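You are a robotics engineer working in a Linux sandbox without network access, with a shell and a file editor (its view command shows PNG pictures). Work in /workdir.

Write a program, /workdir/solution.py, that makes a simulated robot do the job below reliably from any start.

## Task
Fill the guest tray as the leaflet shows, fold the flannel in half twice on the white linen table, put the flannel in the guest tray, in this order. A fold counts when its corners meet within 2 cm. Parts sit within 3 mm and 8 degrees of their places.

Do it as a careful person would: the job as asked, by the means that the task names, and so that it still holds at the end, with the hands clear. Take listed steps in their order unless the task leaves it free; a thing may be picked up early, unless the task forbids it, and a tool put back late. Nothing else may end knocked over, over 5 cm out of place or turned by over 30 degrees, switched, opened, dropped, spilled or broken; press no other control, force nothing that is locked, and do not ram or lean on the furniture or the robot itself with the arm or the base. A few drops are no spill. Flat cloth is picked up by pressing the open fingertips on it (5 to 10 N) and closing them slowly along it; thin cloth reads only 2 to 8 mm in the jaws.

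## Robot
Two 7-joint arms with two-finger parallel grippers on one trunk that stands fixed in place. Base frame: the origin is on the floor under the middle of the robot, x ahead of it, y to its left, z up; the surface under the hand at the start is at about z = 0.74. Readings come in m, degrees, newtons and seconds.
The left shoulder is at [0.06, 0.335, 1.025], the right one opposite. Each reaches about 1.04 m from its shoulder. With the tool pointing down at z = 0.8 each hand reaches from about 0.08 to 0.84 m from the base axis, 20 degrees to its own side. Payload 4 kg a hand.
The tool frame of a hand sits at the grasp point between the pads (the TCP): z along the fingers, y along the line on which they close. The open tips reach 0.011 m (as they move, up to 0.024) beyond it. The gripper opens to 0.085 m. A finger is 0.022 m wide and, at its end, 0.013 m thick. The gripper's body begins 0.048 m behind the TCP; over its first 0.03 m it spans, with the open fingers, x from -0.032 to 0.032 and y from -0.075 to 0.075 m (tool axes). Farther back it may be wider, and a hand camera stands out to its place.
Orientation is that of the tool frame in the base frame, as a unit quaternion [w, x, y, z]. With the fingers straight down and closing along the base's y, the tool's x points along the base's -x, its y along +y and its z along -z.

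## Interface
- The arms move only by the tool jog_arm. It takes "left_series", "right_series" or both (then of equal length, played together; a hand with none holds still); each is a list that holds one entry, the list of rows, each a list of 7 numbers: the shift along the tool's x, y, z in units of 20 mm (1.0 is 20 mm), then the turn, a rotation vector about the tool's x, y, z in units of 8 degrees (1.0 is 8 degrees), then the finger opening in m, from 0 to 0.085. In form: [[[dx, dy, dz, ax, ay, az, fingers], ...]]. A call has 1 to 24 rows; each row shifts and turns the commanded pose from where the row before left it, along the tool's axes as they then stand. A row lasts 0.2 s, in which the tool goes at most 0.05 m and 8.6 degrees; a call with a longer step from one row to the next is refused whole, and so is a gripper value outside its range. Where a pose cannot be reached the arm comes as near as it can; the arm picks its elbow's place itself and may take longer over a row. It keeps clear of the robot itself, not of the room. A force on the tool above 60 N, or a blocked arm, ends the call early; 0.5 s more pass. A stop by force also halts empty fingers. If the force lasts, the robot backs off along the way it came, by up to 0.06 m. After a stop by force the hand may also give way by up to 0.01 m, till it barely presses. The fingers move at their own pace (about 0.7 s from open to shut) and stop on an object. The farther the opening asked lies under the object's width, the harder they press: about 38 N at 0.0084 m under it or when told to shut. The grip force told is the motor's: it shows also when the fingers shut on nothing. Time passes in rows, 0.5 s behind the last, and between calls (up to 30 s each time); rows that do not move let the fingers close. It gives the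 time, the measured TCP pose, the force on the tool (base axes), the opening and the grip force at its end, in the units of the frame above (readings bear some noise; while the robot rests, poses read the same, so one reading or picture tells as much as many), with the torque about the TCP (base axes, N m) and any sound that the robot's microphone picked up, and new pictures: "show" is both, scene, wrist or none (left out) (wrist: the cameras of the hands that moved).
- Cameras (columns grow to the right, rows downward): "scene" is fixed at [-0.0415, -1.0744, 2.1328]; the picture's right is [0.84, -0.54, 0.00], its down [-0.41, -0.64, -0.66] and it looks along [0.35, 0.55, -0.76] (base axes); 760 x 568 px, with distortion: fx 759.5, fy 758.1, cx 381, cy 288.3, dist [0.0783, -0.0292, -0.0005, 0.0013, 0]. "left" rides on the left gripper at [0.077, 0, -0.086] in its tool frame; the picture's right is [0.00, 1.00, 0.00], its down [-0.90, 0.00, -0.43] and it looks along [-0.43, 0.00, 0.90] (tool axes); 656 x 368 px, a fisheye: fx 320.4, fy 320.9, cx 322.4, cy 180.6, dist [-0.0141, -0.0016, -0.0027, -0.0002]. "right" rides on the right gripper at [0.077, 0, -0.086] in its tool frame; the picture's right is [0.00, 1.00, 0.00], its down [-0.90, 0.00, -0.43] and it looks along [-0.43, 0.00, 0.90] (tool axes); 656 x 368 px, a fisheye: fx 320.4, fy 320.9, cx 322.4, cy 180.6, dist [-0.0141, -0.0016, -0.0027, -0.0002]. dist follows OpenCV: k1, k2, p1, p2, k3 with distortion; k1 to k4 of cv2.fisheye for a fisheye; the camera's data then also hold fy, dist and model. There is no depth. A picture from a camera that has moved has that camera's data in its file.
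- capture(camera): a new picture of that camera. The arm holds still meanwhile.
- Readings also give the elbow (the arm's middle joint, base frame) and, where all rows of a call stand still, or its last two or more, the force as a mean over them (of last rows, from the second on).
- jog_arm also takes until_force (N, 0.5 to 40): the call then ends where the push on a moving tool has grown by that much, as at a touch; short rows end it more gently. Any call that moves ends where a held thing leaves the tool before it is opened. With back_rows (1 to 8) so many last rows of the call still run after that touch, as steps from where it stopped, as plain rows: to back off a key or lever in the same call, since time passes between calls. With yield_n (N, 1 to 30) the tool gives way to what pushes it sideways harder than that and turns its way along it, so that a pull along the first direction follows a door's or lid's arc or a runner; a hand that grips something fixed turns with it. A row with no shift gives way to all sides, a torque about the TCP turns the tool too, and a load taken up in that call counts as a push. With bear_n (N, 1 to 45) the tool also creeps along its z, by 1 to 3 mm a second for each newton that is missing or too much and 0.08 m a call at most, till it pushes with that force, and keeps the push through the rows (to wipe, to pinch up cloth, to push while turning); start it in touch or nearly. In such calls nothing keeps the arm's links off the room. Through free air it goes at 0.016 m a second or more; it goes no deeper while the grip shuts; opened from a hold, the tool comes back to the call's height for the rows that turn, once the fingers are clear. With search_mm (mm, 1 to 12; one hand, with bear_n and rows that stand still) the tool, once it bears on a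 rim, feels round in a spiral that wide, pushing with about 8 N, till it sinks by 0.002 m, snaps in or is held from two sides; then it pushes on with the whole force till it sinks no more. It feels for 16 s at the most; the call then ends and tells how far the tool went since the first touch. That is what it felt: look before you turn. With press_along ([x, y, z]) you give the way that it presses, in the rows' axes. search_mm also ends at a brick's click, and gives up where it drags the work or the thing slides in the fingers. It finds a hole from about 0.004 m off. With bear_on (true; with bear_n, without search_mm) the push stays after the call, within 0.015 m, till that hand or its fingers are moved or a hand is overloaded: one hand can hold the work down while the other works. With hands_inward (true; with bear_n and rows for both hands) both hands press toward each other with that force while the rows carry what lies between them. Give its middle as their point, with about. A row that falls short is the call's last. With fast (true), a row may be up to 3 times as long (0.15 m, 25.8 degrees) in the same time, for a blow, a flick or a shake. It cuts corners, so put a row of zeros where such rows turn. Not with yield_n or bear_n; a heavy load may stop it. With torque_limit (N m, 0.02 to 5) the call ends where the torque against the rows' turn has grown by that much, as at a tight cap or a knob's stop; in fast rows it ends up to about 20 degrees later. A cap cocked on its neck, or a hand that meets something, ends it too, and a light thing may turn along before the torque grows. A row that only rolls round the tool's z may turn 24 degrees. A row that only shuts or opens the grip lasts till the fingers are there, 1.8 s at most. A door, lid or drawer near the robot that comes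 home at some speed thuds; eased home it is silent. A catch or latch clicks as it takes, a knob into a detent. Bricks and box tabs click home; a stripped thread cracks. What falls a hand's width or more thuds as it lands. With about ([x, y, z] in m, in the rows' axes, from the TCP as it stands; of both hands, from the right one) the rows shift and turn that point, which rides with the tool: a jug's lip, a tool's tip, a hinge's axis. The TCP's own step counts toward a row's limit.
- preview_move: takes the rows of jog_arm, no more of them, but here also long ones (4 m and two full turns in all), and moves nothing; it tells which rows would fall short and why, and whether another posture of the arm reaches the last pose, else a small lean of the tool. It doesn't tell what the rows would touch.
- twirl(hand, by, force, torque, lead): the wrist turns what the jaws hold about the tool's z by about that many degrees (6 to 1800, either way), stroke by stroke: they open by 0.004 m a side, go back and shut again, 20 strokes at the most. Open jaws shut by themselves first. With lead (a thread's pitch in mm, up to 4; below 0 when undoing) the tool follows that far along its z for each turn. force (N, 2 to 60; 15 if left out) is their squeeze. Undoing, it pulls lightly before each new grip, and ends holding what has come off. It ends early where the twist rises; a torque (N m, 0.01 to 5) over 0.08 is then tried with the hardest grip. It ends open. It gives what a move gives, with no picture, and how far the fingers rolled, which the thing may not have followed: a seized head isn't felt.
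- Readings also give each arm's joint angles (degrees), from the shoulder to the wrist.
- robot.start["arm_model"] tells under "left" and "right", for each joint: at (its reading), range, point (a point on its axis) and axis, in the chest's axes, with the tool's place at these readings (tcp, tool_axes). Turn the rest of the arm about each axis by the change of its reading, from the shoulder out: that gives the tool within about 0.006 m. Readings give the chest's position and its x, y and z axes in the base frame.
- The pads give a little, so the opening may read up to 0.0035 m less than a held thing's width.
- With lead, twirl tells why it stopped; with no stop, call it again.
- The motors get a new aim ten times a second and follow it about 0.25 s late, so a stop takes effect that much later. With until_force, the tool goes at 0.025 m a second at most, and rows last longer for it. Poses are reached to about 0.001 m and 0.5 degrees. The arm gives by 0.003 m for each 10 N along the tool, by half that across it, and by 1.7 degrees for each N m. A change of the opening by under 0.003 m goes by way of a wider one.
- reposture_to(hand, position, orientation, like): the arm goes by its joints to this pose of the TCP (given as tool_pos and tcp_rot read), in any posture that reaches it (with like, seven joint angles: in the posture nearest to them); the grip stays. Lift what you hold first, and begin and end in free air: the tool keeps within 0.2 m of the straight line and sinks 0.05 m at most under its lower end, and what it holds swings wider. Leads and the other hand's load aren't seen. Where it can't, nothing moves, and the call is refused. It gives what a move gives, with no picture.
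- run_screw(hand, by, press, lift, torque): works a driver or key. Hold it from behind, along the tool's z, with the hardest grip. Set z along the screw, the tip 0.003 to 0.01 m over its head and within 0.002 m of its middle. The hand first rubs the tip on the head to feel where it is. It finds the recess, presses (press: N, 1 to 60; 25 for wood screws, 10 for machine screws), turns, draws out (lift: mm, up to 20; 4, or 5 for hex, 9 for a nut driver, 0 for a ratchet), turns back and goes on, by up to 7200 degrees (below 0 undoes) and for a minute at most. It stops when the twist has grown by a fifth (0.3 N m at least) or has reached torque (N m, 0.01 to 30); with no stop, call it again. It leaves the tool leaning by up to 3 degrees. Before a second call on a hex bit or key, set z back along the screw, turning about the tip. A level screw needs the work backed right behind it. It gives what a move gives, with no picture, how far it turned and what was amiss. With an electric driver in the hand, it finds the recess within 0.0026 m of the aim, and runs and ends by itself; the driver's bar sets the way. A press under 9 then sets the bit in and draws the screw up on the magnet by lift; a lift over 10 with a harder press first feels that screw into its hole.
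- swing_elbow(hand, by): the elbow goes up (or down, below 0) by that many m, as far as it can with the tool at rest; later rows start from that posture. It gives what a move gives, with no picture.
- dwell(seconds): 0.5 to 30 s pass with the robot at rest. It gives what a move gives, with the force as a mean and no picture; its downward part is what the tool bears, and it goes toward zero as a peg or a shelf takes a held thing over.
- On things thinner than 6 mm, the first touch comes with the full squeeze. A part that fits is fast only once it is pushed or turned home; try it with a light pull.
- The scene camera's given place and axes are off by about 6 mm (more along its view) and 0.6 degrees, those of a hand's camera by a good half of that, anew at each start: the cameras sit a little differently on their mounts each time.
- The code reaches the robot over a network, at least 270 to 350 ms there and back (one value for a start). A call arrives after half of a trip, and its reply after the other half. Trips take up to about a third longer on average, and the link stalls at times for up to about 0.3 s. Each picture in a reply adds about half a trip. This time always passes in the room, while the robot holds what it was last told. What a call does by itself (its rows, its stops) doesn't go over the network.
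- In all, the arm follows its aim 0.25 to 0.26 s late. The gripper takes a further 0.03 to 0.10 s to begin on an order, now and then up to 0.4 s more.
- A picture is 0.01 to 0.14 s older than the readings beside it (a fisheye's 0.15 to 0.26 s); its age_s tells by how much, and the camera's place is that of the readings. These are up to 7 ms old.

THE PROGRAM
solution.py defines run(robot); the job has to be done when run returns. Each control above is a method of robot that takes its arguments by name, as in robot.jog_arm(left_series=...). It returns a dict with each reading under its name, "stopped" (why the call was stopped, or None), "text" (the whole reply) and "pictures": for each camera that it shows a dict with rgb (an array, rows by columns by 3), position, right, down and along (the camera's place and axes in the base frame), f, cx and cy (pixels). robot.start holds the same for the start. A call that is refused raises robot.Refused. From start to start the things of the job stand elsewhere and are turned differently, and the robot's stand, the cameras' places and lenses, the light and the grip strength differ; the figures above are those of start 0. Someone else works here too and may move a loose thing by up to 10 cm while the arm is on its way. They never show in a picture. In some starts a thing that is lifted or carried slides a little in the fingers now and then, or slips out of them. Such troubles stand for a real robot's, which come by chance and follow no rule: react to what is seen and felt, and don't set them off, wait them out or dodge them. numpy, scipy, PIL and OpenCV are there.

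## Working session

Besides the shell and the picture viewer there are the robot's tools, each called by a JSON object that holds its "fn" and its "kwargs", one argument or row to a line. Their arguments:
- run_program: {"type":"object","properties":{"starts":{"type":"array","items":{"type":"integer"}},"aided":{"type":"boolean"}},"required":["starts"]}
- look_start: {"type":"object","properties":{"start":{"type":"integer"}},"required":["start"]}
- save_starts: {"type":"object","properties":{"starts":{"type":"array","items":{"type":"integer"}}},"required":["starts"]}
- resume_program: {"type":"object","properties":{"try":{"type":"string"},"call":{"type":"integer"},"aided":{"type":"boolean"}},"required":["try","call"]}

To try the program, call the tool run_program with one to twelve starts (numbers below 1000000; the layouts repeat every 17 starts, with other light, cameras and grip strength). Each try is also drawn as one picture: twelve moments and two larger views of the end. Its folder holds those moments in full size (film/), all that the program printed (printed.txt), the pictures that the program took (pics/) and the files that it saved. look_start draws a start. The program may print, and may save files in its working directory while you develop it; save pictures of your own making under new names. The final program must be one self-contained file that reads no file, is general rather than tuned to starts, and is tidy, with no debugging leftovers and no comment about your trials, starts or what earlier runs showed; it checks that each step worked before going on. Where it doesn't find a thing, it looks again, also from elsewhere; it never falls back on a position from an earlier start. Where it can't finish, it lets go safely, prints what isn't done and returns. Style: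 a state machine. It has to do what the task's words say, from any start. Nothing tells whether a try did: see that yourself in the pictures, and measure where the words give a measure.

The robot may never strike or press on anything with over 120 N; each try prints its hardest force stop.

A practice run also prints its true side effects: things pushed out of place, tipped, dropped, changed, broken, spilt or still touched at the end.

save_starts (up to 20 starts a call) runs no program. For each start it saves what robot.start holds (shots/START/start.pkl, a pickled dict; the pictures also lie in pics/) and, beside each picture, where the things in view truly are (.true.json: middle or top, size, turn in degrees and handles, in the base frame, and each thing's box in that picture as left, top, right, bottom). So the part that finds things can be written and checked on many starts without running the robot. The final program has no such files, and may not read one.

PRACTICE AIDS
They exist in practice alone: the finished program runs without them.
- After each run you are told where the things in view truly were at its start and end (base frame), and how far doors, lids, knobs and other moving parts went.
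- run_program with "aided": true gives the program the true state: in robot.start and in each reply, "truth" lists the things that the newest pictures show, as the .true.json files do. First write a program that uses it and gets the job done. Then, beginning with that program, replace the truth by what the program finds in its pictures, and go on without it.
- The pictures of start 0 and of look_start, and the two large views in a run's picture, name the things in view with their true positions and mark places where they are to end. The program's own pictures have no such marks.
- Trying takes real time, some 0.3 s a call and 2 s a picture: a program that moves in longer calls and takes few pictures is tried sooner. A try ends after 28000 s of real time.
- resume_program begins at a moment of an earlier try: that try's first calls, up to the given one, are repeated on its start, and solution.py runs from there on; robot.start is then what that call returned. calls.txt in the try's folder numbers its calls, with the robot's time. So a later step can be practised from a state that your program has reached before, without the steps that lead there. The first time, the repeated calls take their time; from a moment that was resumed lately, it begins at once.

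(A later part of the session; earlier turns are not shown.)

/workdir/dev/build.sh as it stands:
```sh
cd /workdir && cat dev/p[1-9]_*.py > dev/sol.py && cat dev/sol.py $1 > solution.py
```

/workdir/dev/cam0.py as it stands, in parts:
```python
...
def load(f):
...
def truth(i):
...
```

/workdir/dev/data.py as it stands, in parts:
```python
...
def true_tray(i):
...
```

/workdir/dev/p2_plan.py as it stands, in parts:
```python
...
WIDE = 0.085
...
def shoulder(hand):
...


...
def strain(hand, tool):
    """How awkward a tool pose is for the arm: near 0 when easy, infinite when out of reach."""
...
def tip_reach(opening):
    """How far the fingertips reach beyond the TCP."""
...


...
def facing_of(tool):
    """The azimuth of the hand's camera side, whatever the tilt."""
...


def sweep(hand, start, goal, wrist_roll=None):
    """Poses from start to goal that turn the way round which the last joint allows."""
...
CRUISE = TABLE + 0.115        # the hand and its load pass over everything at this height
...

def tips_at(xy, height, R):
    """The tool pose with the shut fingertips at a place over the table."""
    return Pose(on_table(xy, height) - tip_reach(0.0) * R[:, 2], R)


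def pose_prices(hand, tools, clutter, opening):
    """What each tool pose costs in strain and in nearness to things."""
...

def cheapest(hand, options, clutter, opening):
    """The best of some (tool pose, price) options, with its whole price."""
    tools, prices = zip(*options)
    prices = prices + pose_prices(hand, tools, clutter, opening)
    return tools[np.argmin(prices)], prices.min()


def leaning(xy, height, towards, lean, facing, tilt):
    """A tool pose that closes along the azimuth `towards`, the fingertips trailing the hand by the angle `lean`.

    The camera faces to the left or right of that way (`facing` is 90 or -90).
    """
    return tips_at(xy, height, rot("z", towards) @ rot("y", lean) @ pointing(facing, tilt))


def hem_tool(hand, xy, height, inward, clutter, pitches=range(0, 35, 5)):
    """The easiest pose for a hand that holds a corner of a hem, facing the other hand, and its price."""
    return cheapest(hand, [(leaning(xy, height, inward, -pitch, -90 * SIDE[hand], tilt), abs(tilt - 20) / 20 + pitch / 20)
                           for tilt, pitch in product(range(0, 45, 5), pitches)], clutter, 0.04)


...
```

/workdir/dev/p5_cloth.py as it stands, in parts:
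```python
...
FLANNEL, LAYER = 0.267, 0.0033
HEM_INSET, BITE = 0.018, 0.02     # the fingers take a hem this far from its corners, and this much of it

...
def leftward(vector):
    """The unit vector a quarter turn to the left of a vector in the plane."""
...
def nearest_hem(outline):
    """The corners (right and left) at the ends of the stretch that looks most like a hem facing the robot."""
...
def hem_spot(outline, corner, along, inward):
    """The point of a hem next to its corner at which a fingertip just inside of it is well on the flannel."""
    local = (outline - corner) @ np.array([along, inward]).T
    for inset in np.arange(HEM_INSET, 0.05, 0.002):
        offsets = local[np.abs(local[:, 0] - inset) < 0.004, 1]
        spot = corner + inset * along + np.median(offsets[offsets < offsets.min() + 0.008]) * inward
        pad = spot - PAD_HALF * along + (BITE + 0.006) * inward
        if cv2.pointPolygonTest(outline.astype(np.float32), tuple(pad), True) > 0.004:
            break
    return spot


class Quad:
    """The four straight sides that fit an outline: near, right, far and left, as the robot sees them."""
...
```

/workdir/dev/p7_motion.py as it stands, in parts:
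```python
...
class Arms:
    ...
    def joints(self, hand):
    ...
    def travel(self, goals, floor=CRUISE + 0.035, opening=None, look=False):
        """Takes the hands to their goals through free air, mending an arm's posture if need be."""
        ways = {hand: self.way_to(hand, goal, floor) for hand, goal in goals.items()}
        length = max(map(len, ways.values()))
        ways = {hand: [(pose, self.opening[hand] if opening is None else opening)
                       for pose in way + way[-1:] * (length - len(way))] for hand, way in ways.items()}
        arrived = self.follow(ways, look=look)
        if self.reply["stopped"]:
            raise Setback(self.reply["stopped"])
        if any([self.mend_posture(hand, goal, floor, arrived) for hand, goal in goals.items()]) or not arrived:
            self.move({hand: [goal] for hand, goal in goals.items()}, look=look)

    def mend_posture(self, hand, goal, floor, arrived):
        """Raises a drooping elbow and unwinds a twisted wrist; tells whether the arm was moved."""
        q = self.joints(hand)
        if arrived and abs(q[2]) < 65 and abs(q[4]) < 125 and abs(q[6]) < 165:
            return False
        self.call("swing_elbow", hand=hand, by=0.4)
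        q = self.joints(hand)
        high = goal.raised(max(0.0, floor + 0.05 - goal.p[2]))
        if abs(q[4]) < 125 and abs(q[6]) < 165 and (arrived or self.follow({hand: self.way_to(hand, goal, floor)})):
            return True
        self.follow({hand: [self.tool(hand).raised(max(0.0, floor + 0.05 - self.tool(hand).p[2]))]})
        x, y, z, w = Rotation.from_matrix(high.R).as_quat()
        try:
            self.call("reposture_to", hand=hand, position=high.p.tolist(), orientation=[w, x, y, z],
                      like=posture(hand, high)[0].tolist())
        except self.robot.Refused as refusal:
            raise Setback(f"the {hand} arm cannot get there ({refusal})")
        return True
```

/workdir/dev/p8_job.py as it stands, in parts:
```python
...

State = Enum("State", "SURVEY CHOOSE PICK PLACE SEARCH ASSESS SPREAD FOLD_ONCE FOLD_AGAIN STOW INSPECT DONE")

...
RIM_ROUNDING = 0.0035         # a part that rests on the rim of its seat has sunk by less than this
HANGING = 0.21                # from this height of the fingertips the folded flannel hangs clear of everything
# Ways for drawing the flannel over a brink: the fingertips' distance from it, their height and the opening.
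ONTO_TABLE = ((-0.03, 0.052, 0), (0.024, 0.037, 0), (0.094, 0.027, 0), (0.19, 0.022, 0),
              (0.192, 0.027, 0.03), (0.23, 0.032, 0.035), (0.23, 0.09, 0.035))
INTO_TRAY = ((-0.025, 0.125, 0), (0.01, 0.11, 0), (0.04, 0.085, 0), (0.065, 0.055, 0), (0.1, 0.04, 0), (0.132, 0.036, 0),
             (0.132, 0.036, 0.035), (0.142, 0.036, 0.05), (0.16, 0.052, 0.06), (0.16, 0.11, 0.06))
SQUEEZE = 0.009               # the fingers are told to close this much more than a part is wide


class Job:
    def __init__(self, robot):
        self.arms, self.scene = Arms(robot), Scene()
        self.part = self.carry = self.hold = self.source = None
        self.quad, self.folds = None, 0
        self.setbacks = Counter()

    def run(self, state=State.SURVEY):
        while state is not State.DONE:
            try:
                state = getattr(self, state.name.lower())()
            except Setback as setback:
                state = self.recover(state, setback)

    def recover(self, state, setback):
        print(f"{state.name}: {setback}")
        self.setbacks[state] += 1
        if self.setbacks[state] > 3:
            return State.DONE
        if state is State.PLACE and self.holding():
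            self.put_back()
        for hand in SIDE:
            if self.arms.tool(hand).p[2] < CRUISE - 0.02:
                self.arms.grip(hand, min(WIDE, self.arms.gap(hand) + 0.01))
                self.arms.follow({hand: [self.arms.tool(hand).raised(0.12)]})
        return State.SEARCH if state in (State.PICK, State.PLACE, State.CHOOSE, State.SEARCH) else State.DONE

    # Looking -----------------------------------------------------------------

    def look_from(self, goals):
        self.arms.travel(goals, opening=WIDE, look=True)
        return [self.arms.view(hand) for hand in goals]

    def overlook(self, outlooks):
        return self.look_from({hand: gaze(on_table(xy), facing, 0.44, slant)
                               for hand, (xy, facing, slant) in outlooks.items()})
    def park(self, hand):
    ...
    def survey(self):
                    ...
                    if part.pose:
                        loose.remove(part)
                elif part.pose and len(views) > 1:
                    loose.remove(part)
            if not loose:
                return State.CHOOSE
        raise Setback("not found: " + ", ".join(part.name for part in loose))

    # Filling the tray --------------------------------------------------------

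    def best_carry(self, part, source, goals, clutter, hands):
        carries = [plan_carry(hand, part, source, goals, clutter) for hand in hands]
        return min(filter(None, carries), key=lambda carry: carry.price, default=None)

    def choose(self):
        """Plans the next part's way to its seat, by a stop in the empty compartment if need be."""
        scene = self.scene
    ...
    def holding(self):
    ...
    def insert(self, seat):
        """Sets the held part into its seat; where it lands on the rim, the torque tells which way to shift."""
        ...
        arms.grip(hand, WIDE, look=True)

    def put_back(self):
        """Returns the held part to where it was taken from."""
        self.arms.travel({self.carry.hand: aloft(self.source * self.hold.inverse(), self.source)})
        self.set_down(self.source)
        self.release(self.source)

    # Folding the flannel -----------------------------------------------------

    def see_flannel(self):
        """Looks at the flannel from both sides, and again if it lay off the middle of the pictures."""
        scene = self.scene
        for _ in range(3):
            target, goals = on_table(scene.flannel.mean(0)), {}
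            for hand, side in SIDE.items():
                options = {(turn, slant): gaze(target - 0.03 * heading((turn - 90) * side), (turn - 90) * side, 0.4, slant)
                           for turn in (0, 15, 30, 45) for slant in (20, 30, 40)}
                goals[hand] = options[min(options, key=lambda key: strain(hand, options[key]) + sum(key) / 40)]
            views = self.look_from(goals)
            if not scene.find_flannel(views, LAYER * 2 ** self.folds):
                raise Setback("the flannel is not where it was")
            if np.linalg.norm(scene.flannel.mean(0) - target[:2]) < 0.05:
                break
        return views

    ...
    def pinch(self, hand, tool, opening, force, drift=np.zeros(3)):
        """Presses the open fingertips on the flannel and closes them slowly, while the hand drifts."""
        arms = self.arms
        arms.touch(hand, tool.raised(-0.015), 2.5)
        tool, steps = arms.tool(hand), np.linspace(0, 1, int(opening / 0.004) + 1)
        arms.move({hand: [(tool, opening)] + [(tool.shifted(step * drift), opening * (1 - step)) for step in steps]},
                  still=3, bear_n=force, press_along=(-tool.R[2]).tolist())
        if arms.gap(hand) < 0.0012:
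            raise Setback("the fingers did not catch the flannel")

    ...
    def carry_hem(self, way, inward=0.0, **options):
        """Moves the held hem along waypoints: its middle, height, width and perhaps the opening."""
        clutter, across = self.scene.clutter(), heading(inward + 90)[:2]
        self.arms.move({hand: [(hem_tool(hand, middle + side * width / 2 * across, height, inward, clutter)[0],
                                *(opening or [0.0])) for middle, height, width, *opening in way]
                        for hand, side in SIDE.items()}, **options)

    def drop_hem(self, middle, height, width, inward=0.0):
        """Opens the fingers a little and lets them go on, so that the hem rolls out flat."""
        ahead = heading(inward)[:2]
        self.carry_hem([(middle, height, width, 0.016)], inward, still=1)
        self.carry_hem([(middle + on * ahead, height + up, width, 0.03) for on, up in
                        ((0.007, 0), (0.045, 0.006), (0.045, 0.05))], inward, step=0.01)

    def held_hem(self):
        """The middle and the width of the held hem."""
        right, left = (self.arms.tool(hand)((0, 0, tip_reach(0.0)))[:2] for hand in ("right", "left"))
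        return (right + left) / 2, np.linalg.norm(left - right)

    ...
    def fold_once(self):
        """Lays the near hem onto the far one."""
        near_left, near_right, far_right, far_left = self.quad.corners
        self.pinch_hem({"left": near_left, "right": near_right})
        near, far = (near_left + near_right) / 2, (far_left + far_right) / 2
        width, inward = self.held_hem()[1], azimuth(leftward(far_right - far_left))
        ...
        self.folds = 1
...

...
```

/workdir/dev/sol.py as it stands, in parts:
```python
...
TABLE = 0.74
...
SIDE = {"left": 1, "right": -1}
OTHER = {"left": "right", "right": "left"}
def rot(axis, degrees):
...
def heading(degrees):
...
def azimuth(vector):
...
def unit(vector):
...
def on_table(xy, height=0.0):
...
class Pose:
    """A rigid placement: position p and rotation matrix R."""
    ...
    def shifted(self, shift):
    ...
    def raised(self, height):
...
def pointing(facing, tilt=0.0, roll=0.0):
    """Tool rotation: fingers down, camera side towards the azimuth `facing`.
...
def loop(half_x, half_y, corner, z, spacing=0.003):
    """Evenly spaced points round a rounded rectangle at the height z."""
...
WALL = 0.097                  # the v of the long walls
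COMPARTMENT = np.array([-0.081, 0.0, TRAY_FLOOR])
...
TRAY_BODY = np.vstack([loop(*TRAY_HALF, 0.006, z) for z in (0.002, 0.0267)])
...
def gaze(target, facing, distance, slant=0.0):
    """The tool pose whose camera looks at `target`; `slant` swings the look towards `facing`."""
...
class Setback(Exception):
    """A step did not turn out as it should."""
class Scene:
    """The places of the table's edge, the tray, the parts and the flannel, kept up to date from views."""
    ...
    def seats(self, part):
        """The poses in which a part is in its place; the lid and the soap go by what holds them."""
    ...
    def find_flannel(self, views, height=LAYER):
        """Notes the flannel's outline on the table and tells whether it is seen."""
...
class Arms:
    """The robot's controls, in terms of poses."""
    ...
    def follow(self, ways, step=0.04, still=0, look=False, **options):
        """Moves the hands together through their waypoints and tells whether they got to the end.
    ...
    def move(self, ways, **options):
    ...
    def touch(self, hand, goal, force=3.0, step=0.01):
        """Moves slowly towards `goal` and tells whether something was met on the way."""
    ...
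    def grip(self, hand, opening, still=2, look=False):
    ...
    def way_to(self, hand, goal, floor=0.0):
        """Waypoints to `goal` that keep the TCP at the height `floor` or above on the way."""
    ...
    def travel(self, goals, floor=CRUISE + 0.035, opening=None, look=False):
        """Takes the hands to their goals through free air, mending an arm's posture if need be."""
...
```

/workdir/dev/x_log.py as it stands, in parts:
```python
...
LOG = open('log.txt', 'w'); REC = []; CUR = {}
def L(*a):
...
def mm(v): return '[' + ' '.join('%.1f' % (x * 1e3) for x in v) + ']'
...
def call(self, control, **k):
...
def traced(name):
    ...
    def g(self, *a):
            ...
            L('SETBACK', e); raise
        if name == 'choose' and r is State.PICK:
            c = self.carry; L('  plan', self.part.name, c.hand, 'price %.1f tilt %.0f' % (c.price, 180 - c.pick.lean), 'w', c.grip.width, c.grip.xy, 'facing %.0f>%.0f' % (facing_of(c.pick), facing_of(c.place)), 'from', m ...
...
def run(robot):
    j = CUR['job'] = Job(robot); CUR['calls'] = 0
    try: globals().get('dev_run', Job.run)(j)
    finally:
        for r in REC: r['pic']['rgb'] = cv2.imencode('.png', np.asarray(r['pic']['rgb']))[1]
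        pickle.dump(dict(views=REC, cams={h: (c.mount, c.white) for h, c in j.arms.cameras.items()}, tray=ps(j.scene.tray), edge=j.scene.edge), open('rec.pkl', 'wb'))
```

```bash
cd /workdir && mkdir -p old && cp -r dev old/dev_1700 && python3 - <<'E'
import re
s=open('dev/p8_job.py').read()
a=s.index('    # Folding the flannel ---')
head=s[:a]
head=head.replace('''HANGING = 0.21                # from this height of the fingertips the folded flannel hangs clear of everything
# Ways for drawing the flannel over a brink: the fingertips' distance from it, their height and the opening.
ONTO_TABLE = ((-0.03, 0.052, 0), (0.024, 0.037, 0), (0.094, 0.027, 0), (0.19, 0.022, 0),
              (0.192, 0.027, 0.03), (0.23, 0.032, 0.035), (0.23, 0.09, 0.035))
INTO_TRAY = ((-0.025, 0.125, 0), (0.01, 0.11, 0), (0.04, 0.085, 0), (0.065, 0.055, 0), (0.1, 0.04, 0), (0.132, 0.036, 0),
             (0.132, 0.036, 0.035), (0.142, 0.036, 0.05), (0.16, 0.052, 0.06), (0.16, 0.11, 0.06))
''','')
head=head.replace('''FOLD_ONCE FOLD_AGAIN STOW INSPECT''','''UNFOLD FOLD_ONCE FOLD_AGAIN STOW INSPECT''')
b=head.index('    def run(self'); c=head.index('    # Looking ---'); d=head.index('    # Filling the tray ---')
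runpart=head[b:c]
new=head[:head.index('class Job:')]+'''class Looking:
    """Finds things and keeps the scene up to date."""

    def __init__(self, robot):
        self.arms, self.scene = Arms(robot), Scene()
'''+head[c:d].split('\n',1)[1]+'''
class Filling(Looking):
    """The steps that bring the parts to their seats."""

    part = carry = hold = source = None
'''+head[d:].split('\n',1)[1].rstrip()+'\n'
open('dev/p8_job.py','w').write(new)

p=open('dev/p2_plan.py').read()
a=p.index('def hem_tool(')
p=p[:a]+'''def hem_stance(hand, xy, height, inward, width, clutter, pitches=range(0, 35, 5)):
    """The easiest pose for a hand that holds a hem, facing the other hand `width` away, its price and its tilt."""
    tilts = [tilt for tilt in range(0, 55, 5) if tilt == 50 or width / 2 > heading(tilt) @ (0.094, -0.1, 0) + 0.017]
    stances = list(product(tilts, pitches))
    tools = [leaning(xy, height, inward, -pitch, -90 * SIDE[hand], tilt) for tilt, pitch in stances]
    prices = pose_prices(hand, tools, clutter, 0.04) + [(abs(tilt - 20) + pitch) / 20 for tilt, pitch in stances]
    best = np.argmin(prices)
    return Stance(prices[best], tools[best], stances[best][0])


def pinching(pinch, edge, inward, facing, tilt):
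    """The waypoints for a pinch at a point of the flannel's edge: the inner finger stays and the outer one comes to it."""
    first, last = pinch.leans
    return [(leaning(edge + (pinch.bite - (1 - share) * pinch.opening / 2) * heading(inward)[:2], 0.0, inward,
                     -first - (last - first) * share ** 2, facing, tilt), (1 - share) * pinch.opening)
            for share in np.linspace(0, 1, int(pinch.opening / 0.004) + 1)]


def drawing(way, origin, towards, lean, facing, tilt):
    """The waypoints for a way that gives the fingertips' distances from `origin`, their heights and the openings."""
    return [(leaning(origin + on * heading(towards)[:2], height, towards, lean, facing, tilt), opening)
            for on, height, opening in way]


def way_price(hand, way, clutter):
    """The price of the worst among a way's first, middle and last waypoints."""
    return max(pose_prices(hand, [tool], clutter, opening)[0] for tool, opening in (way[0], way[len(way) // 2], way[-1]))


def trailing_way(hand, way, brink, towards, facing, tilt, clutter):
    """The price and the waypoints of the easiest manner of drawing the flannel over a brink."""
    ways = {lean: drawing(way, brink, towards, lean, facing, tilt) for lean in (0, 10, 20, 30)}
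    return min(((abs(lean - TRAIL) / 30 + way_price(hand, way, clutter), way) for lean, way in ways.items()), key=first_of)
'''
a=p.index('def cheapest('); b=p.index('def leaning(')
p=p[:a]+p[b:]
p=p.replace('''def tips_at(xy, height, R):
    """The tool pose with the shut fingertips at a place over the table."""
    return Pose(on_table(xy, height) - tip_reach(0.0) * R[:, 2], R)
''','''# How the fingers take the flannel: their opening, how far the inner one is from the edge, how far the
# hand leans outwards at first and at last, so that the outer finger keeps to the table, and the push.
Pinch = namedtuple("Pinch", "opening bite leans force")
HEM = Pinch(0.04, 0.02, (5, 5), 7)            # one layer at its edge
PLEAT = Pinch(0.03, 0.05, (0, 0), 6)          # the top layer alone
END = Pinch(0.06, 0.035, (4, 12), 8)          # two layers at their edge
BACK = Pinch(0.07, 0.045, (7, 14), 9)         # four layers at their crease
TRAIL = 30

Stance = namedtuple("Stance", "price tool tilt")


def first_of(option):
    return option[0]
''')
p=p.replace('''    return tips_at(xy, height, rot("z", towards) @ rot("y", lean) @ pointing(facing, tilt))
''','''    R = rot("z", towards) @ rot("y", lean) @ pointing(facing, tilt)
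    return Pose(on_table(xy, height) - tip_reach(0.0) * R[:, 2], R)
''')
open('dev/p2_plan.py','w').write(p)
c=open('dev/p5_cloth.py').read()
c=c.replace('HEM_INSET, BITE = 0.018, 0.02     # the fingers take a hem this far from its corners, and this much of it','HEM_INSET = 0.018             # the fingers take a hem this far from its corners')
c=c.replace('(BITE + 0.006)','(HEM.bite + 0.006)')
open('dev/p5_cloth.py','w').write(c)
E
cat > dev/p9_flannel.py <<'E'


# Ways for one hand with the flannel: the fingertips' distance from where the way is counted, their height
# and the opening.  The first counts from the table's edge, the second from the tray's wall.
ONTO_TABLE = ((-0.035, 0.065, 0), (0.02, 0.034, 0), (0.165, 0.024, 0), (0.36, 0.018, 0),
              (0.36, 0.018, 0.024), (0.4, 0.026, 0.035), (0.4, 0.08, 0.035))
INTO_TRAY = ((-0.025, 0.125, 0), (0.01, 0.11, 0), (0.04, 0.085, 0), (0.065, 0.055, 0), (0.1, 0.04, 0), (0.132, 0.036, 0),
             (0.132, 0.036, 0.035), (0.142, 0.036, 0.05), (0.16, 0.052, 0.06), (0.16, 0.11, 0.06))
# The second fold's way, counted from the end of the strip that stays.
ONTO_END = ((-0.221, 0.036, 0), (-0.19, 0.074, 0), (-0.133, 0.089, 0), (-0.067, 0.076, 0), (-0.027, 0.044, 0))
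OFF_END = ((0.015, 0.022, 0), (0.015, 0.022, 0.024), (0.015, 0.022, 0.024), (0.022, 0.022, 0.036),
           (0.06, 0.028, 0.036), (0.06, 0.072, 0.036))
HANGING, HANGING_OPEN = 0.21, 0.36    # from these heights of the fingertips it hangs free, folded and unfolded
CAUGHT = 0.0012               # shut fingers that stand wider than this have flannel between them


class Folding(Looking):
    """The steps that spread the flannel, fold it and put it into the tray."""

    quad, folds, doubled = None, 0, False

    def look_down(self, target, distance):
        """A view from as straight over the target as either hand gets."""
        def price(option):
            hand, turn, slant = option
            return strain(hand, pose(*option)) + abs(turn) / 200 + slant / 10 - SIDE[hand] * target[1]

        def pose(hand, turn, slant):
            return gaze(target, azimuth(target - shoulder(hand)) + turn, distance, slant)

        best = min(product(SIDE, range(-60, 61, 30), (0, 10, 20, 30)), key=price)
        self.park(OTHER[best[0]])
        return self.look_from({best[0]: pose(*best)})

    def look_across(self, target):
        """A view from each side of the target."""
        goals = {}
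        for hand, side in SIDE.items():
            options = {(turn, slant): gaze(target - 0.03 * heading((turn - 90) * side), (turn - 90) * side, 0.4, slant)
                       for turn in (0, 15, 30, 45) for slant in (20, 30, 40, 50)}
            goals[hand] = options[min(options, key=lambda key: strain(hand, options[key]) + sum(key) / 40)]
        return self.look_from(goals)

    def see_flannel(self):
        """Looks at the flannel, and again if it lay off the middle of the pictures."""
        scene = self.scene
        for _ in range(3):
            target = on_table(scene.flannel.mean(0))
            views = self.look_down(target, 0.28) if self.folds == 2 else self.look_across(target)
            if not scene.find_flannel(views, LAYER * (2 if self.folds else 1)):
                raise Setback("the flannel is not where it was")
            if np.linalg.norm(scene.flannel.mean(0) - target[:2]) < (0.025 if self.folds == 2 else 0.05):
                break

    def assess(self):
        self.see_flannel()
        self.quad = quad = Quad(self.scene.flannel)
        if self.folds == 0:
            flat = np.all(np.abs(quad.sides - FLANNEL + 0.004) < 0.011) and quad.raggedness < 0.012
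            return State.FOLD_ONCE if flat else State.SPREAD
        return State.FOLD_AGAIN if self.folds == 1 else State.STOW

    # With two hands ----------------------------------------------------------

    def pinch(self, hand, way, force):
        """Presses the open fingertips on the flannel and closes them slowly along the way."""
        arms, (first, opening) = self.arms, way[0]
        arms.touch(hand, first.raised(-0.02), 2.5)
        tool = arms.tool(hand)
        arms.move({hand: [(tool, opening)] + [(pose.raised(tool.p[2] - first.p[2]), gap) for pose, gap in way]},
                  still=3, bear_n=force, press_along=(-tool.R[2]).tolist())
        if arms.gap(hand) < CAUGHT:
            raise Setback("the fingers did not catch the flannel")

    def pinch_hem(self, corners, pinch, far=False):
        """Takes the flannel's near or far side by its corners, one in each hand."""
        across, clutter = unit(corners["left"] - corners["right"]), self.scene.clutter()
        ahead, turned = -leftward(across), -1 if far else 1
        spots = {hand: hem_spot(self.scene.flannel, corner, -SIDE[hand] * across, turned * ahead)
                 for hand, corner in corners.items()}
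        width, ways = np.linalg.norm(spots["left"] - spots["right"]), {}
        for hand, spot in spots.items():
            middle = spot + turned * (pinch.bite - pinch.opening / 2) * ahead
            tilt = hem_stance(hand, middle, 0.0, azimuth(ahead), width, clutter, pinch.leans[:1]).tilt
            ways[hand] = pinching(pinch, spot, azimuth(turned * ahead), -90 * SIDE[hand] * turned, tilt)
        self.arms.travel({hand: way[0][0].raised(0.06) for hand, way in ways.items()}, opening=pinch.opening)
        self.arms.move({hand: [way[0][0].raised(0.03)] for hand, way in ways.items()})
        for hand, way in ways.items():
            self.pinch(hand, way, pinch.force)
        return azimuth(ahead)

    def carry_hem(self, way, inward=0.0, **options):
        """Moves the held hem along waypoints: its middle, height, width and perhaps the opening."""
        clutter, across = self.scene.clutter(), heading(inward + 90)[:2]
        self.arms.move({hand: [(hem_stance(hand, middle + side * width / 2 * across, height, inward, width, clutter).tool,
                                *(opening or [0.0])) for middle, height, width, *opening in way]
                        for hand, side in SIDE.items()}, **options)

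    def drop_hem(self, middle, height, width, inward=0.0):
        """Opens the fingers a little and lets them go on, so that the hem rolls out flat."""
        ahead = heading(inward)[:2]
        self.carry_hem([(middle, height, width, 0.016)], inward, still=1)
        self.carry_hem([(middle + on * ahead, height + up, width, 0.03) for on, up in
                        ((0.007, 0), (0.045, 0.006), (0.045, 0.05))], inward, step=0.01)

    def fingertips(self, hand):
        return self.arms.tool(hand)((0, 0, tip_reach(0.0)))

    def held_hem(self):
        """The middle and the width of the held hem."""
        right, left = self.fingertips("right")[:2], self.fingertips("left")[:2]
        return (right + left) / 2, np.linalg.norm(left - right)

    def work_site(self):
        """The y at which to spread the flannel: beside the tray, where the hands get to most easily."""
        scene, clutter, width = self.scene, self.scene.clutter(), FLANNEL - 2 * HEM_INSET
        tray = scene.tray(TRAY_BODY)
        beside = tray[tray[:, 0] < scene.edge + 0.38, 1]

        def price(y):
            end = np.array([scene.edge + 0.25, y - np.sign(y) * FLANNEL / 2])
            return (sum(hem_stance(hand, (scene.edge + x, y + side * width / 2), 0.015, 0, width, clutter).price
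                        for hand, side in SIDE.items() for x in (0.05, 0.2, 0.34))
                    + 2 * self.plan_fold(end, end + [0, np.sign(y) * FLANNEL])[0])

        return min((limit + side * (FLANNEL / 2 + gap) for limit, side in ((beside.max(), 1), (beside.min(), -1))
                    for gap in (0.05, 0.07, 0.09, 0.11)), key=price)

    def draw_hem(self, inward):
        """Lifts the pinched hem, hangs the flannel in front of the table and draws it over the edge."""
        arms, edge = self.arms, self.scene.edge
        self.folds = 0
        middle, width = self.held_hem()
        self.carry_hem([(middle, 0.03, width), (middle - [0.02, 0], 0.1, width)], inward, step=0.02)
        high, low = np.array([edge + 0.03, middle[1]]), np.array([edge - 0.035, self.work_site()])
        self.scene.flannel = np.array([low + [0.2, 0]])
        self.carry_hem([((middle + high) / 2, 0.22, width), (high, HANGING_OPEN, width),
                        (low + [0.03, 0], HANGING_OPEN, width), (low, 0.3, width)], step=0.03)
        wide = FLANNEL - 2 * HEM_INSET + 0.006
        arms.follow({hand: [arms.tool(hand).shifted((0, side * (wide - width) / 2, 0))] for hand, side in SIDE.items()},
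                    step=0.003, until_force=2)
        width = self.held_hem()[1] - 0.006
        self.carry_hem([(low + [x, 0], height, width) for x, height in
                        ((0, 0.065), (0.055, 0.034), (0.2, 0.024), (0.335, 0.016))], step=0.025)
        self.drop_hem(low + [0.335, 0], 0.016, width)

    def spread(self):
        """Lays the flannel out flat, by the side that looks most like a hem."""
        self.draw_hem(self.pinch_hem(nearest_hem(self.scene.flannel), HEM))
        return State.ASSESS

    def unfold(self):
        """Opens the flannel up again, by the far side of its top layer."""
        far_right, far_left = self.quad.corners[2:]
        self.draw_hem(self.pinch_hem({"left": far_left, "right": far_right}, PLEAT, far=True))
        return State.ASSESS

    def fold_once(self):
        """Lays the near hem onto the far one."""
        near_left, near_right, far_right, far_left = self.quad.corners
        self.pinch_hem({"left": near_left, "right": near_right}, HEM)
        near, far = (near_left + near_right) / 2, (far_left + far_right) / 2
        width, inward = self.held_hem()[1], azimuth(leftward(far_right - far_left))
        self.carry_hem([(near + share * (far - near), height, width) for share, height in
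                        ((0.114, 0.034), (0.26, 0.074), (0.49, 0.089), (0.74, 0.074), (0.88, 0.039))], inward, step=0.02)
        end = far - 0.002 * heading(inward)[:2]
        self.carry_hem([(end, 0.016, width)], inward, step=0.01)
        self.drop_hem(end, 0.016, width, inward)
        self.folds = 1
        return State.ASSESS

    # With one hand -----------------------------------------------------------

    def pinch_alone(self, hand, way, force):
        self.park(OTHER[hand])
        self.arms.travel({hand: way[0][0].raised(0.07)}, opening=way[0][1])
        self.arms.move({hand: [way[0][0].raised(0.035)]})
        self.pinch(hand, way, force)

    def draw_down(self, hand, way, hanging):
        """Lifts the flannel till it hangs free, takes it to the start of a way and draws it along that."""
        arms, tool = self.arms, self.arms.tool(hand)
        high = tool.raised(TABLE + hanging - self.fingertips(hand)[2])
        arms.move({hand: [high]}, step=0.02)
        arms.move({hand: arms.way_to(hand, way[0][0], high.p[2])}, step=0.025, still=3)
        arms.move({hand: way[1:]}, step=0.012)

    def plan_fold(self, start, end):
        """The price, hand and ways for laying the strip's end at `start` onto that at `end`."""
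        clutter, towards, options = self.scene.clutter(), azimuth(end - start), []
        for hand, facing, tilt in product(SIDE, (90, -90), (0, 15)):
            ways = [pinching(END, start, towards, facing, tilt)] + [drawing(way, end, towards, 0, facing, tilt)
                                                                    for way in (ONTO_END, OFF_END)]
            options.append((tilt / 15 + way_price(hand, ways[0], clutter) + way_price(hand, ways[2], clutter), hand, ways))
        return min(options, key=first_of)

    def strip_ends(self):
        """The middles of the outline's side next to the tray and of the opposite one."""
        corners = self.quad.corners
        return sorted((corners[[0, 3]].mean(0), corners[[1, 2]].mean(0)), key=lambda end: abs(end[1] - self.scene.tray.p[1]))

    def fold_again(self):
        """Lays the strip's end that is next to the tray onto its other end."""
        start, end = self.strip_ends()
        _, hand, (pinch, over, off) = self.plan_fold(start, end)
        self.pinch_alone(hand, pinch, END.force)
        self.arms.move({hand: over}, step=0.02)
        self.arms.move({hand: off[:1]}, step=0.01)
        self.arms.move({hand: off[1:]}, step=0.01)
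        self.scene.flannel, self.folds = np.array([end + (start - end) / 4]), 2
        return State.ASSESS

    def plan_stow(self):
        """The price, hand and ways for taking the flannel by its crease and drawing it into the tray."""
        scene, clutter, (crease, ends) = self.scene, self.scene.clutter(), self.strip_ends()
        options = []
        for hand, facing, tilt, side in product(SIDE, (90, -90), (0, 10, 20, 30), (1, -1)):
            pinch = pinching(BACK, crease, azimuth(ends - crease), facing, tilt)
            price, way = trailing_way(hand, INTO_TRAY, scene.tray(COMPARTMENT - [0, side * WALL, 0])[:2],
                                      scene.tray.yaw + 90 * side, -facing, tilt, clutter)
            passage = sweep(hand, pinch[-1][0].raised(HANGING), way[0][0].raised(HANGING - INTO_TRAY[0][1]))
            price += way_price(hand, pinch, clutter) + max(strain(hand, tool) for tool in passage)
            options.append((price + tilt / 20 + len(passage) / 10, hand, pinch, way))
        return min(options, key=first_of)

    def stow(self):
        """Lifts the folded flannel by its crease and draws it over the tray's wall into the compartment."""
        _, hand, pinch, way = self.plan_stow()
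        self.pinch_alone(hand, pinch, BACK.force)
        self.draw_down(hand, way, HANGING)
        return State.INSPECT

    def inspect(self):
        self.look_down(self.scene.tray(COMPARTMENT), 0.28)
        return State.DONE


class Job(Filling, Folding):
    """The state machine: each state is a method that gives the next state or raises a Setback."""

    def __init__(self, robot):
        super().__init__(robot)
        self.setbacks = Counter()

    def run(self, state=State.SURVEY):
        while state is not State.DONE:
            try:
                state = getattr(self, state.name.lower())()
            except Setback as setback:
                state = self.recover(state, setback)

    def recover(self, state, setback):
        print(f"{state.name}: {setback}")
        self.setbacks[state] += 1
        if self.setbacks[state] > 3:
            return State.DONE
        if state is State.PLACE and self.holding():
            self.put_back()
        for hand in SIDE:
            if self.arms.tool(hand).p[2] < CRUISE - 0.02:
                self.arms.follow({hand: [self.arms.tool(hand).raised(0.004)]})
                self.arms.grip(hand, min(WIDE, self.arms.gap(hand) + 0.02))
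                self.arms.follow({hand: [self.arms.tool(hand).raised(0.12)]})
        if state in (State.SPREAD, State.FOLD_ONCE, State.FOLD_AGAIN, State.STOW, State.UNFOLD):
            return State.ASSESS
        return State.SEARCH if state in (State.PICK, State.PLACE, State.CHOOSE, State.SEARCH) else State.DONE


def run(robot):
    Job(robot).run()
E
sh dev/build.sh && cat > tmp/t14.py <<'E'
import sys; sys.path.insert(0,'dev')
from data import *
for i in range(17):
    T=true_tray(i); e=truth(i)["white linen table_top"]["top"][0]-.35-.009
    T=pickle.load(open('/workdir/tmp/calib.pkl','rb'))[i]; T=Pose(T[0],T[1])
    j=Job.__new__(Job); S=j.scene=Scene(); S.edge=e; S.tray=T; C=None
    for p in S.parts.values(): p.pose=T*Pose(p.seat,rot('z',90))
    t0=time.time(); y=j.work_site(); out=[]; sg=np.sign(y); C=S.clutter(); t1=time.time()-t0
    end=np.array([e+.245,y-sg*.133]); pf,hf,w=j.plan_fold(end,end+[0,sg*.267])
    for yaw in (-8,8):
        sq=loop(.0665,.0665,.002,0,.0015)@rot('z',yaw).T+[e+.245,y+sg*.066,0]; j.quad=Quad(sq[:,:2])
        price,hand,pick,way=j.plan_stow(); w=way[0][0]; pick=pick[0][0]
        out.append('%s %.1f pick f%.0f l%.0f way f%.0f l%.0f'%(hand[0],price,facing_of(pick),180-pick.lean,facing_of(w),180-w.lean))
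    un=[hem_stance(h,(e+.275,y+sg*.066+s*.045),0,0,.09,C,[0]) for h,s in SIDE.items()]
    dr=[hem_stance(h,(e+.345,y+s*.045),.02,0,.09,C) for h,s in SIDE.items()]
    print(i,'e %.3f site %.2f (%.1fs)'%(e,y,t1),'fold2 %s %.1f'%(hf[0],pf),*out,'unfold',*['%.1f/%d'%(u.price,u.tilt) for u in un+dr],sep=' | ')
E
python3 tmp/t14.py
```

```text
0 | e 0.326 site 0.28 (2.1s) | fold2 l 0.0 | l 1.4 pick f-8 l7 way f18 l0 | l 1.4 pick f8 l7 way f18 l0 | unfold | 1.7/35 | 0.8/35 | 1.2/35 | 1.1/35
1 | e 0.376 site -0.18 (2.3s) | fold2 r 0.0 | r 1.3 pick f-8 l7 way f9 l0 | l 1.1 pick f8 l12 way f9 l22 | unfold | 0.8/35 | 1.3/35 | 1.1/35 | 1.0/35
2 | e 0.326 site -0.32 (3.4s) | fold2 r 0.0 | r 1.7 pick f-8 l12 way f-5 l10 | r 1.7 pick f8 l12 way f-5 l10 | unfold | 1.3/40 | 1.7/35 | 1.3/35 | 1.3/35
3 | e 0.326 site -0.32 (2.3s) | fold2 r 0.0 | r 1.4 pick f-8 l7 way f-21 l0 | r 1.4 pick f8 l7 way f-21 l0 | unfold | 1.3/45 | 1.7/35 | 1.4/35 | 1.3/35
4 | e 0.426 site 0.19 (1.8s) | fold2 l 0.0 | r 1.8 pick f-8 l21 way f12 l36 | r 1.5 pick f8 l21 way f12 l36 | unfold | 1.1/35 | 1.7/50 | 1.2/35 | 1.6/35
5 | e 0.376 site 0.24 (2.5s) | fold2 l 0.0 | r 2.1 pick f-8 l31 way f-15 l41 | r 1.9 pick f8 l21 way f-15 l28 | unfold | 1.4/35 | 1.1/40 | 1.0/35 | 1.3/35
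6 | e 0.376 site -0.34 (2.2s) | fold2 r 0.0 | r 4.9 pick f-8 l31 way f-26 l30 | r 4.7 pick f8 l31 way f-26 l30 | unfold | inf/35 | 1.4/35 | 2.0/35 | 1.1/35
7 | e 0.326 site -0.21 (2.7s) | fold2 r 0.0 | l 1.2 pick f-8 l12 way f1 l22 | l 1.3 pick f8 l12 way f1 l22 | unfold | 0.8/35 | 1.6/35 | 0.8/35 | 1.2/35
8 | e 0.326 site 0.20 (2.0s) | fold2 l 0.0 | r 0.9 pick f-8 l7 way f18 l30 | r 0.9 pick f8 l12 way f18 l31 | unfold | 1.6/35 | 0.8/35 | 1.1/35 | 0.8/35
9 | e 0.326 site -0.25 (2.0s) | fold2 r 0.0 | r 1.4 pick f-8 l7 way f-19 l0 | r 1.4 pick f8 l7 way f-19 l0 | unfold | 0.8/35 | 1.6/35 | 0.9/35 | 1.2/35
10 | e 0.376 site 0.27 (2.4s) | fold2 l 0.0 | l 1.0 pick f-8 l7 way f1 l10 | l 1.0 pick f8 l7 way f1 l10 | unfold | 1.4/35 | 1.5/45 | 1.0/35 | 1.6/35
11 | e 0.376 site 0.19 (2.6s) | fold2 l 0.0 | r 1.1 pick f-8 l12 way f-4 l31 | r 1.4 pick f8 l12 way f-4 l31 | unfold | 1.3/35 | 0.8/35 | 1.0/35 | 1.1/35
12 | e 0.326 site 0.26 (2.1s) | fold2 l 0.0 | l 0.6 pick f-8 l7 way f-12 l20 | l 0.6 pick f8 l7 way f-12 l20 | unfold | 1.7/35 | 0.8/35 | 1.2/35 | 0.9/35
13 | e 0.326 site -0.26 (2.3s) | fold2 r 0.1 | r 0.7 pick f-8 l7 way f6 l20 | r 0.7 pick f8 l7 way f6 l20 | unfold | 0.8/35 | 1.7/35 | 1.1/35 | 1.2/35
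14 | e 0.326 site 0.27 (2.6s) | fold2 l 0.0 | l 0.9 pick f-8 l7 way f0 l10 | l 0.9 pick f8 l7 way f0 l10 | unfold | 1.7/35 | 0.8/35 | 1.2/35 | 1.1/35
15 | e 0.426 site -0.20 (1.8s) | fold2 r 0.0 | l 2.0 pick f-8 l21 way f-3 l36 | r 2.3 pick f8 l21 way f-3 l20 | unfold | 1.9/50 | 1.1/35 | 1.7/35 | 1.2/35
16 | e 0.326 site -0.20 (2.3s) | fold2 r 0.1 | l 1.0 pick f-8 l12 way f-11 l31 | l 0.9 pick f8 l7 way f-11 l30 | unfold | 0.8/35 | 1.6/35 | 0.8/35 | 1.1/35
```

```bash
cd /workdir && python3 - <<'E'
import pickle
s=pickle.load(open('shots/0/start.pkl','rb'))
for h in ('left','right'): print(h,[j['range'] for j in s['arm_model'][h]['joints']] if 'joints' in s['arm_model'][h] else s['arm_model'][h])
E
awk '/^--- (16[6-9]|17[0-7])$/{p=1;print} /^--- 178/{p=0} p&&/right_joint|right_tool_pos|right_elbow/{print}' runs/037_start9/texts.txt | tr '\n' ' ' | sed 's/---/\n/g' | cut -c1-220; echo; awk '/^--- ([4-9])$/{p=1;print} p&&/left_joint|left_tool_pos|left_elbow|reach|short/{print}' runs/037_start1/texts.txt | tr '\n' ' ' | sed 's/---/\n/g' | cut -c1-400
```

```text
left {'at': [3.08, 30.76, -28.78, 80.74, 14.98, 72.3, 146.97], 'range': [[-175.0, 175.0], [-126.0, 126.0], [-175.0, 175.0], [2.0, 145.0], [-175.0, 175.0], [-117.0, 117.0], [-175.0, 175.0]], 'point': [[0.06, 0.33, -0.1284], [0.0603, 0.3354, 0.0], [0.1681, 0.3359, 0.1808], [0.2726, 0.3247, 0.3631], [0.4362, 0.2111, 0.3013], [0.5207, 0.156, 0.2691], [0.5206, 0.1559, 0.1016]], 'axis': [[0.0, 0.0, -1.0], [0.0538, 0.9986, 0.0], [0.5107, -0.0275, 0.8593], [0.4603, 0.8529, -0.2463], [0.7989, -0.5189, -0.3041], [0.5447, 0.8386, 0.0], [0.0, 0.0, -1.0]], 'slides': [False, False, False, False, False, False, False], 'tcp': [0.5206, 0.1559, -0.0404], 'tool_axes': [[-1.0, -0.0005, 0.0001], [-0.0005, 1.0, 0.0], [0.0, 0.0, -1.0]]}
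right {'at': [-42.8, 33.41, -82.55, 86.31, 33.12, 88.95, 141.05], 'range': [[-175.0, 175.0], [-126.0, 126.0], [-175.0, 175.0], [2.0, 145.0], [-175.0, 175.0], [-117.0, 117.0], [-175.0, 175.0]], 'point': [[0.06, -0.33, -0.1284], [0.0564, -0.3339, 0.0], [0.137, -0.4173, 0.1756], [0.2187, -0.4919, 0.3547], [0.3775, -0.3567, 0.3545], [0.4597, -0.2899, 0.3527], [0.4598, -0.2898, 0.1852]], 'axis': [[0.0, 0.0, 1.0], [0.6794, 0.7337, 0.0], [-0.404, 0.3741, -0.8347], [-0.5192, 0.6575, 0.546], [-0.7776, -0.6285, 0.0176], [-0.6286, 0.7777, -0.0005], [-0.0009, -0.0001, 1.0]], 'slides': [False, False, False, False, False, False, False], 'tcp': [0.4599, -0.2898, 0.0432], 'tool_axes': [[-1.0, -0.0001, -0.0009], [-0.0001, 1.0, 0.0001], [0.0009, 0.0001, -1.0]]}

 166 right_tool_pos: [0.4497, -0.4009, 1.0003] right_joint angles: [133.1, -32.1, 168.7, 90.6, -29.4, 88.3, 135.2] right_elbow: [0.2234, -0.481, 1.3805] 
 167 right_tool_pos: [0.4488, -0.4002, 1.0003] right_joint angles: [131.9, -31.8, 167.2, 91.2, -29.1, 87.5, 134.5] right_elbow: [0.2231, -0.4807, 1.3833] 
 168 right_tool_pos: [0.4489, -0.4002, 1.0004] right_joint angles: [131.9, -31.9, 167.1, 91.2, -29.0, 87.5, 134.5] right_elbow: [0.2231, -0.4807, 1.3833] 
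 169 right_tool_pos: [0.5365, -0.2425, 0.8438] right_joint angles: [172.0, -44.5, 153.5, 85.6, 18.7, 63.8, 69.0] right_elbow: [0.3528, -0.3538, 1.3263] 
 170 right_tool_pos: [0.5366, -0.2428, 0.8443] right_joint angles: [175.3, -43.4, 159.8, 85.5, 14.1, 62.9, 72.9] right_elbow: [0.3475, -0.3319, 1.3312] 
 171 right_tool_pos: [0.5353, -0.2447, 0.844] right_joint angles: [173.9, -43.3, 158.0, 86.3, 15.1, 62.4, 72.3] right_elbow: [0.3446, -0.3434, 1.3321] 
 172 right_tool_pos: [0.5351, -0.2426, 0.7998] right_joint angles: [171.1, -48.8, 152.0, 87.9, 22.8, 58.6, 66.3] right_elbow: [0.3755, -0.3598, 1.3031] 
 173 right_tool_pos: [0.535, -0.2443, 0.7639] right_joint angles: [167.9, -54.0, 146.5, 88.9, 30.7, 56.4, 60.1] right_elbow: [0.3959, -0.3832, 1.2756] 
 174 right_tool_pos: [0.5049, -0.2459, 0.7733] right_joint angles: [166.1, -50.5, 145.1, 96.1, 31.4, 53.0, 57.8] right_elbow: [0.3738, -0.3906, 1.2967] 
 175 right_tool_pos: [0.4983, -0.2456, 0.969] right_joint angles: [159.5, -35.9, 132.2, 84.0, 22.6, 80.5, 62.8] right_elbow: [0.2928, -0.4008, 1.368] 
 176 right_tool_pos: [0.5143, 0.0096, 0.9699] right_joint angles: [175.4, -62.1, 93.5, 69.6, 50.2, 87.2, -36.0] right_elbow: [0.427, -0.3469, 1.2264] 


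 4 left_tool_pos: [0.6268, 0.1057, 0.9292] left_joint angles: [10.1, 46.8, -19.5, 59.8, 9.2, 73.4, 63.9] left_elbow: [0.3612, 0.2796, 1.3161] 
 5 left_tool_pos: [0.5434, 0.1587, 0.9078] left_joint angles: [-3.3, 26.4, -29.1, 132.4, -27.3, -25.0, 31.9] left_elbow: [0.2431, 0.3474, 1.4045] 
 6 left_tool_pos: [0.6411, 0.1554, 0.9305] left_joint angles: [47.3, 58.7, 74.0, 63.7, -51.9, 86.6, -38.3] left_elbow: [0.3125, 0.0685, 1.2374] 
 7 left_tool_pos: [0.6332, 0.168, 0.9122] left_joint angles: [38.4, 51.3, 47.1, 63.1, -30.7, 78.6, -49.9] left_elbow: [0.3253, 0.1307, 1.284] left hand out of reach, approached as far as the arm can: row 1 
 8 left_tool_pos: [0.6522, 0.1402, 0.9494] left_joint angles: [30.3, 44.0, 21.3, 61.0, -9.8, 71.6, -61.2] left_elbow: [0.3145, 0.1878, 1.3288] 
```

```bash
cd /workdir && python3 - <<'E'
m=open('dev/p7_motion.py').read()
a=m.index('        if any([self.mend_posture'); b=m.index('        self.follow({hand: [self.tool(hand).raised(max(0.0, floor')
m=m[:a]+'''        if any([self.mend_posture(hand, goal, floor, arrived) for hand, goal in goals.items()]) or not arrived:
            self.follow({hand: [goal] for hand, goal in goals.items()}, still=2)
            self.move({hand: [goal] for hand, goal in goals.items()}, look=look)

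    def poised(self, hand):
        """Whether the elbow is up and no joint is wound near to its end."""
        return bool(np.all(np.abs(self.joints(hand)) < (110, 180, 65, 180, 125, 180, 165)))

    def mend_posture(self, hand, goal, floor, arrived):
        """Raises a drooping elbow and unwinds a twisted arm; tells whether the arm was moved."""
        if arrived and self.poised(hand):
            return False
        self.call("swing_elbow", hand=hand, by=0.4)
        self.grip(hand, self.opening[hand], still=3)
        if self.poised(hand) and (arrived or self.follow({hand: self.way_to(hand, goal, floor)})):
            return True
        high = goal.raised(max(0.0, floor + 0.05 - goal.p[2]))
'''+m[b:]
open('dev/p7_motion.py','w').write(m)
s=open('dev/p9_flannel.py').read()
s=s.replace('''        self.draw_hem(self.pinch_hem(nearest_hem(self.scene.flannel), HEM))
        return State.ASSESS
''','''        doubled = self.spreads and cv2.contourArea(self.scene.flannel.astype(np.float32)) < 0.75 * FLANNEL ** 2
        self.draw_hem(self.pinch_hem(nearest_hem(self.scene.flannel), PLEAT if doubled else HEM))
        self.spreads += 1
        return State.ASSESS
''').replace("quad, folds, doubled = None, 0, False","quad, folds, spreads = None, 0, 0")
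s=s.replace('''    def plan_fold(self''','''    def draw_out(self, hand):
        """Hangs what one hand holds of the flannel in front of the table and draws it over the edge."""
        brink, clutter = np.array([self.scene.edge, self.work_site()]), self.scene.clutter()
        _, way = min((trailing_way(hand, ONTO_TABLE, brink, 0, -90 * SIDE[hand], tilt, clutter) for tilt in (0, 20, 40)),
                     key=first_of)
        self.scene.flannel, self.folds = np.array([brink + [0.2, 0]]), 0
        self.draw_down(hand, way, HANGING_OPEN)

    def fetch(self):
        """Brings the flannel to the work site with one hand, from where two hands cannot take it."""
        middle, clutter = self.scene.flannel.mean(0), self.scene.clutter()
        ways = [(hand, tilt, pinching(PLEAT, middle - PLEAT.bite * heading(inward)[:2], inward, 90, tilt))
                for hand, inward, tilt in product(SIDE, range(0, 360, 45), (0, 20, 40))]
        hand, _, way = min(ways, key=lambda option: option[1] / 20 + way_price(option[0], option[2], clutter))
        self.pinch_alone(hand, [(pose.raised(0.02), opening) for pose, opening in way], PLEAT.force)
        self.draw_out(hand)
        self.spreads = 1
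        return State.ASSESS

    def plan_fold(self''')
s=s.replace("arms.touch(hand, first.raised(-0.02), 2.5)","arms.touch(hand, first.raised(TABLE - 0.02 - first((0, 0, tip_reach(0.0)))[2]), 2.5)")
open('dev/p9_flannel.py','w').write(s)
j=open('dev/p8_job.py').read()
j=j.replace("UNFOLD FOLD_ONCE","UNFOLD FETCH FOLD_ONCE")
open('dev/p8_job.py','w').write(j)
l=open('dev/x_log.py').read()
l=l.replace('''    try: globals().get('dev_run', Job.run)(j)
''','''    try: globals().get('dev_run', Job.run)(j)
    except Exception as e:
        traceback.print_exc(file=LOG); LOG.flush(); print('EXC', repr(e)[:150])
''')
l=l.replace('''        if name == 'choose' and''','''        if name == 'assess':
            q = self.quad; L('  quad', self.folds, mm(q.centre), mm(q.sides), 'yaw %.1f blunt %.1f ragged %.1f area %.2f' % (q.yaw, q.bluntness * 1e3, q.raggedness * 1e3, cv2.contourArea(self.scene.flannel.astype(np.float32)) / FLANNEL ** 2), r.name)
        if name == 'choose' and''')
open('dev/x_log.py','w').write(l)
E
cat > dev/x_try.py <<'E'
def counter():
    n = int(open('/workdir/tmp/variant.txt').read()); open('/workdir/tmp/variant.txt', 'w').write(str(n + 1)); return n
def peek(job, hand, target, facing, slant, d, tag):
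    CUR['state'] = tag
    try: job.look_from({hand: gaze(target, facing, d, slant)}); REC[-1]['target'] = target
    except Setback as e: L(tag, e)
    CUR['state'] = 'x'
def side_peek(job, target, ends, tag):
    opts = [(strain(h, gaze(target, ends + 180 + t, .22, s)) + abs(t) / 50 + abs(s - 30) / 30, h, ends + 180 + t, s) for h in SIDE for t in (-60, -30, 0, 30, 60) for s in (0, 15, 30)]
    _, h, f, s = min(opts); job.park(OTHER[h]); peek(job, h, target, f, s, .22, tag)
def until(job, state, stop, most=14):
    for _ in range(most):
        if state in (stop, State.DONE): break
        try: state = getattr(job, state.name.lower())()
        except Setback as e: state = job.recover(state, e)
    return state is stop
VARIANTS = dict(P=Pinch(0.07, 0.045, (7, 14), 9), Q=Pinch(0.07, 0.045, (9, 9), 9), R=Pinch(0.06, 0.035, (8, 18), 9))
def dev_run(job):
    global BACK
    arms = job.arms; scene = job.scene; first = counter()
    job.survey()
    for k in range(2):
        if not until(job, State.ASSESS, State.STOW): return
        name = 'PQR'[(first + k) % 3]; BACK = VARIANTS[name]
        REC[-1]['target'] = on_table(job.quad.centre, .008); REC[-1]['state'] = 'top'
        a, b = job.strip_ends(); side_peek(job, on_table(job.quad.centre, .008), azimuth(b - a), 'side')
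        _, hand, pinch, way = job.plan_stow(); ends = azimuth(way[0][0].p - way[-1][0].p)
        tag = '%s %s l%.0f t%.0f' % (name, hand[0], np.degrees(np.arcsin(abs(way[0][0].R[2, 1]))), np.degrees(np.arcsin(abs(pinch[0][0].R[2, 0])))); L('variant', tag)
        job.stow(); job.inspect(); c = scene.tray(COMPARTMENT + [0, 0, .008]); REC[-1]['target'] = c; REC[-1]['state'] = tag
        side_peek(job, c, ends, 'tray side')
        if k == 0: scene.flannel = np.array([c[:2]]); job.fetch()
E
echo 0 > tmp/variant.txt; sh dev/build.sh "dev/x_log.py dev/x_try.py"; python3 -c "import solution"; rm -f log.txt texts.txt
```

```text
(no output)
```

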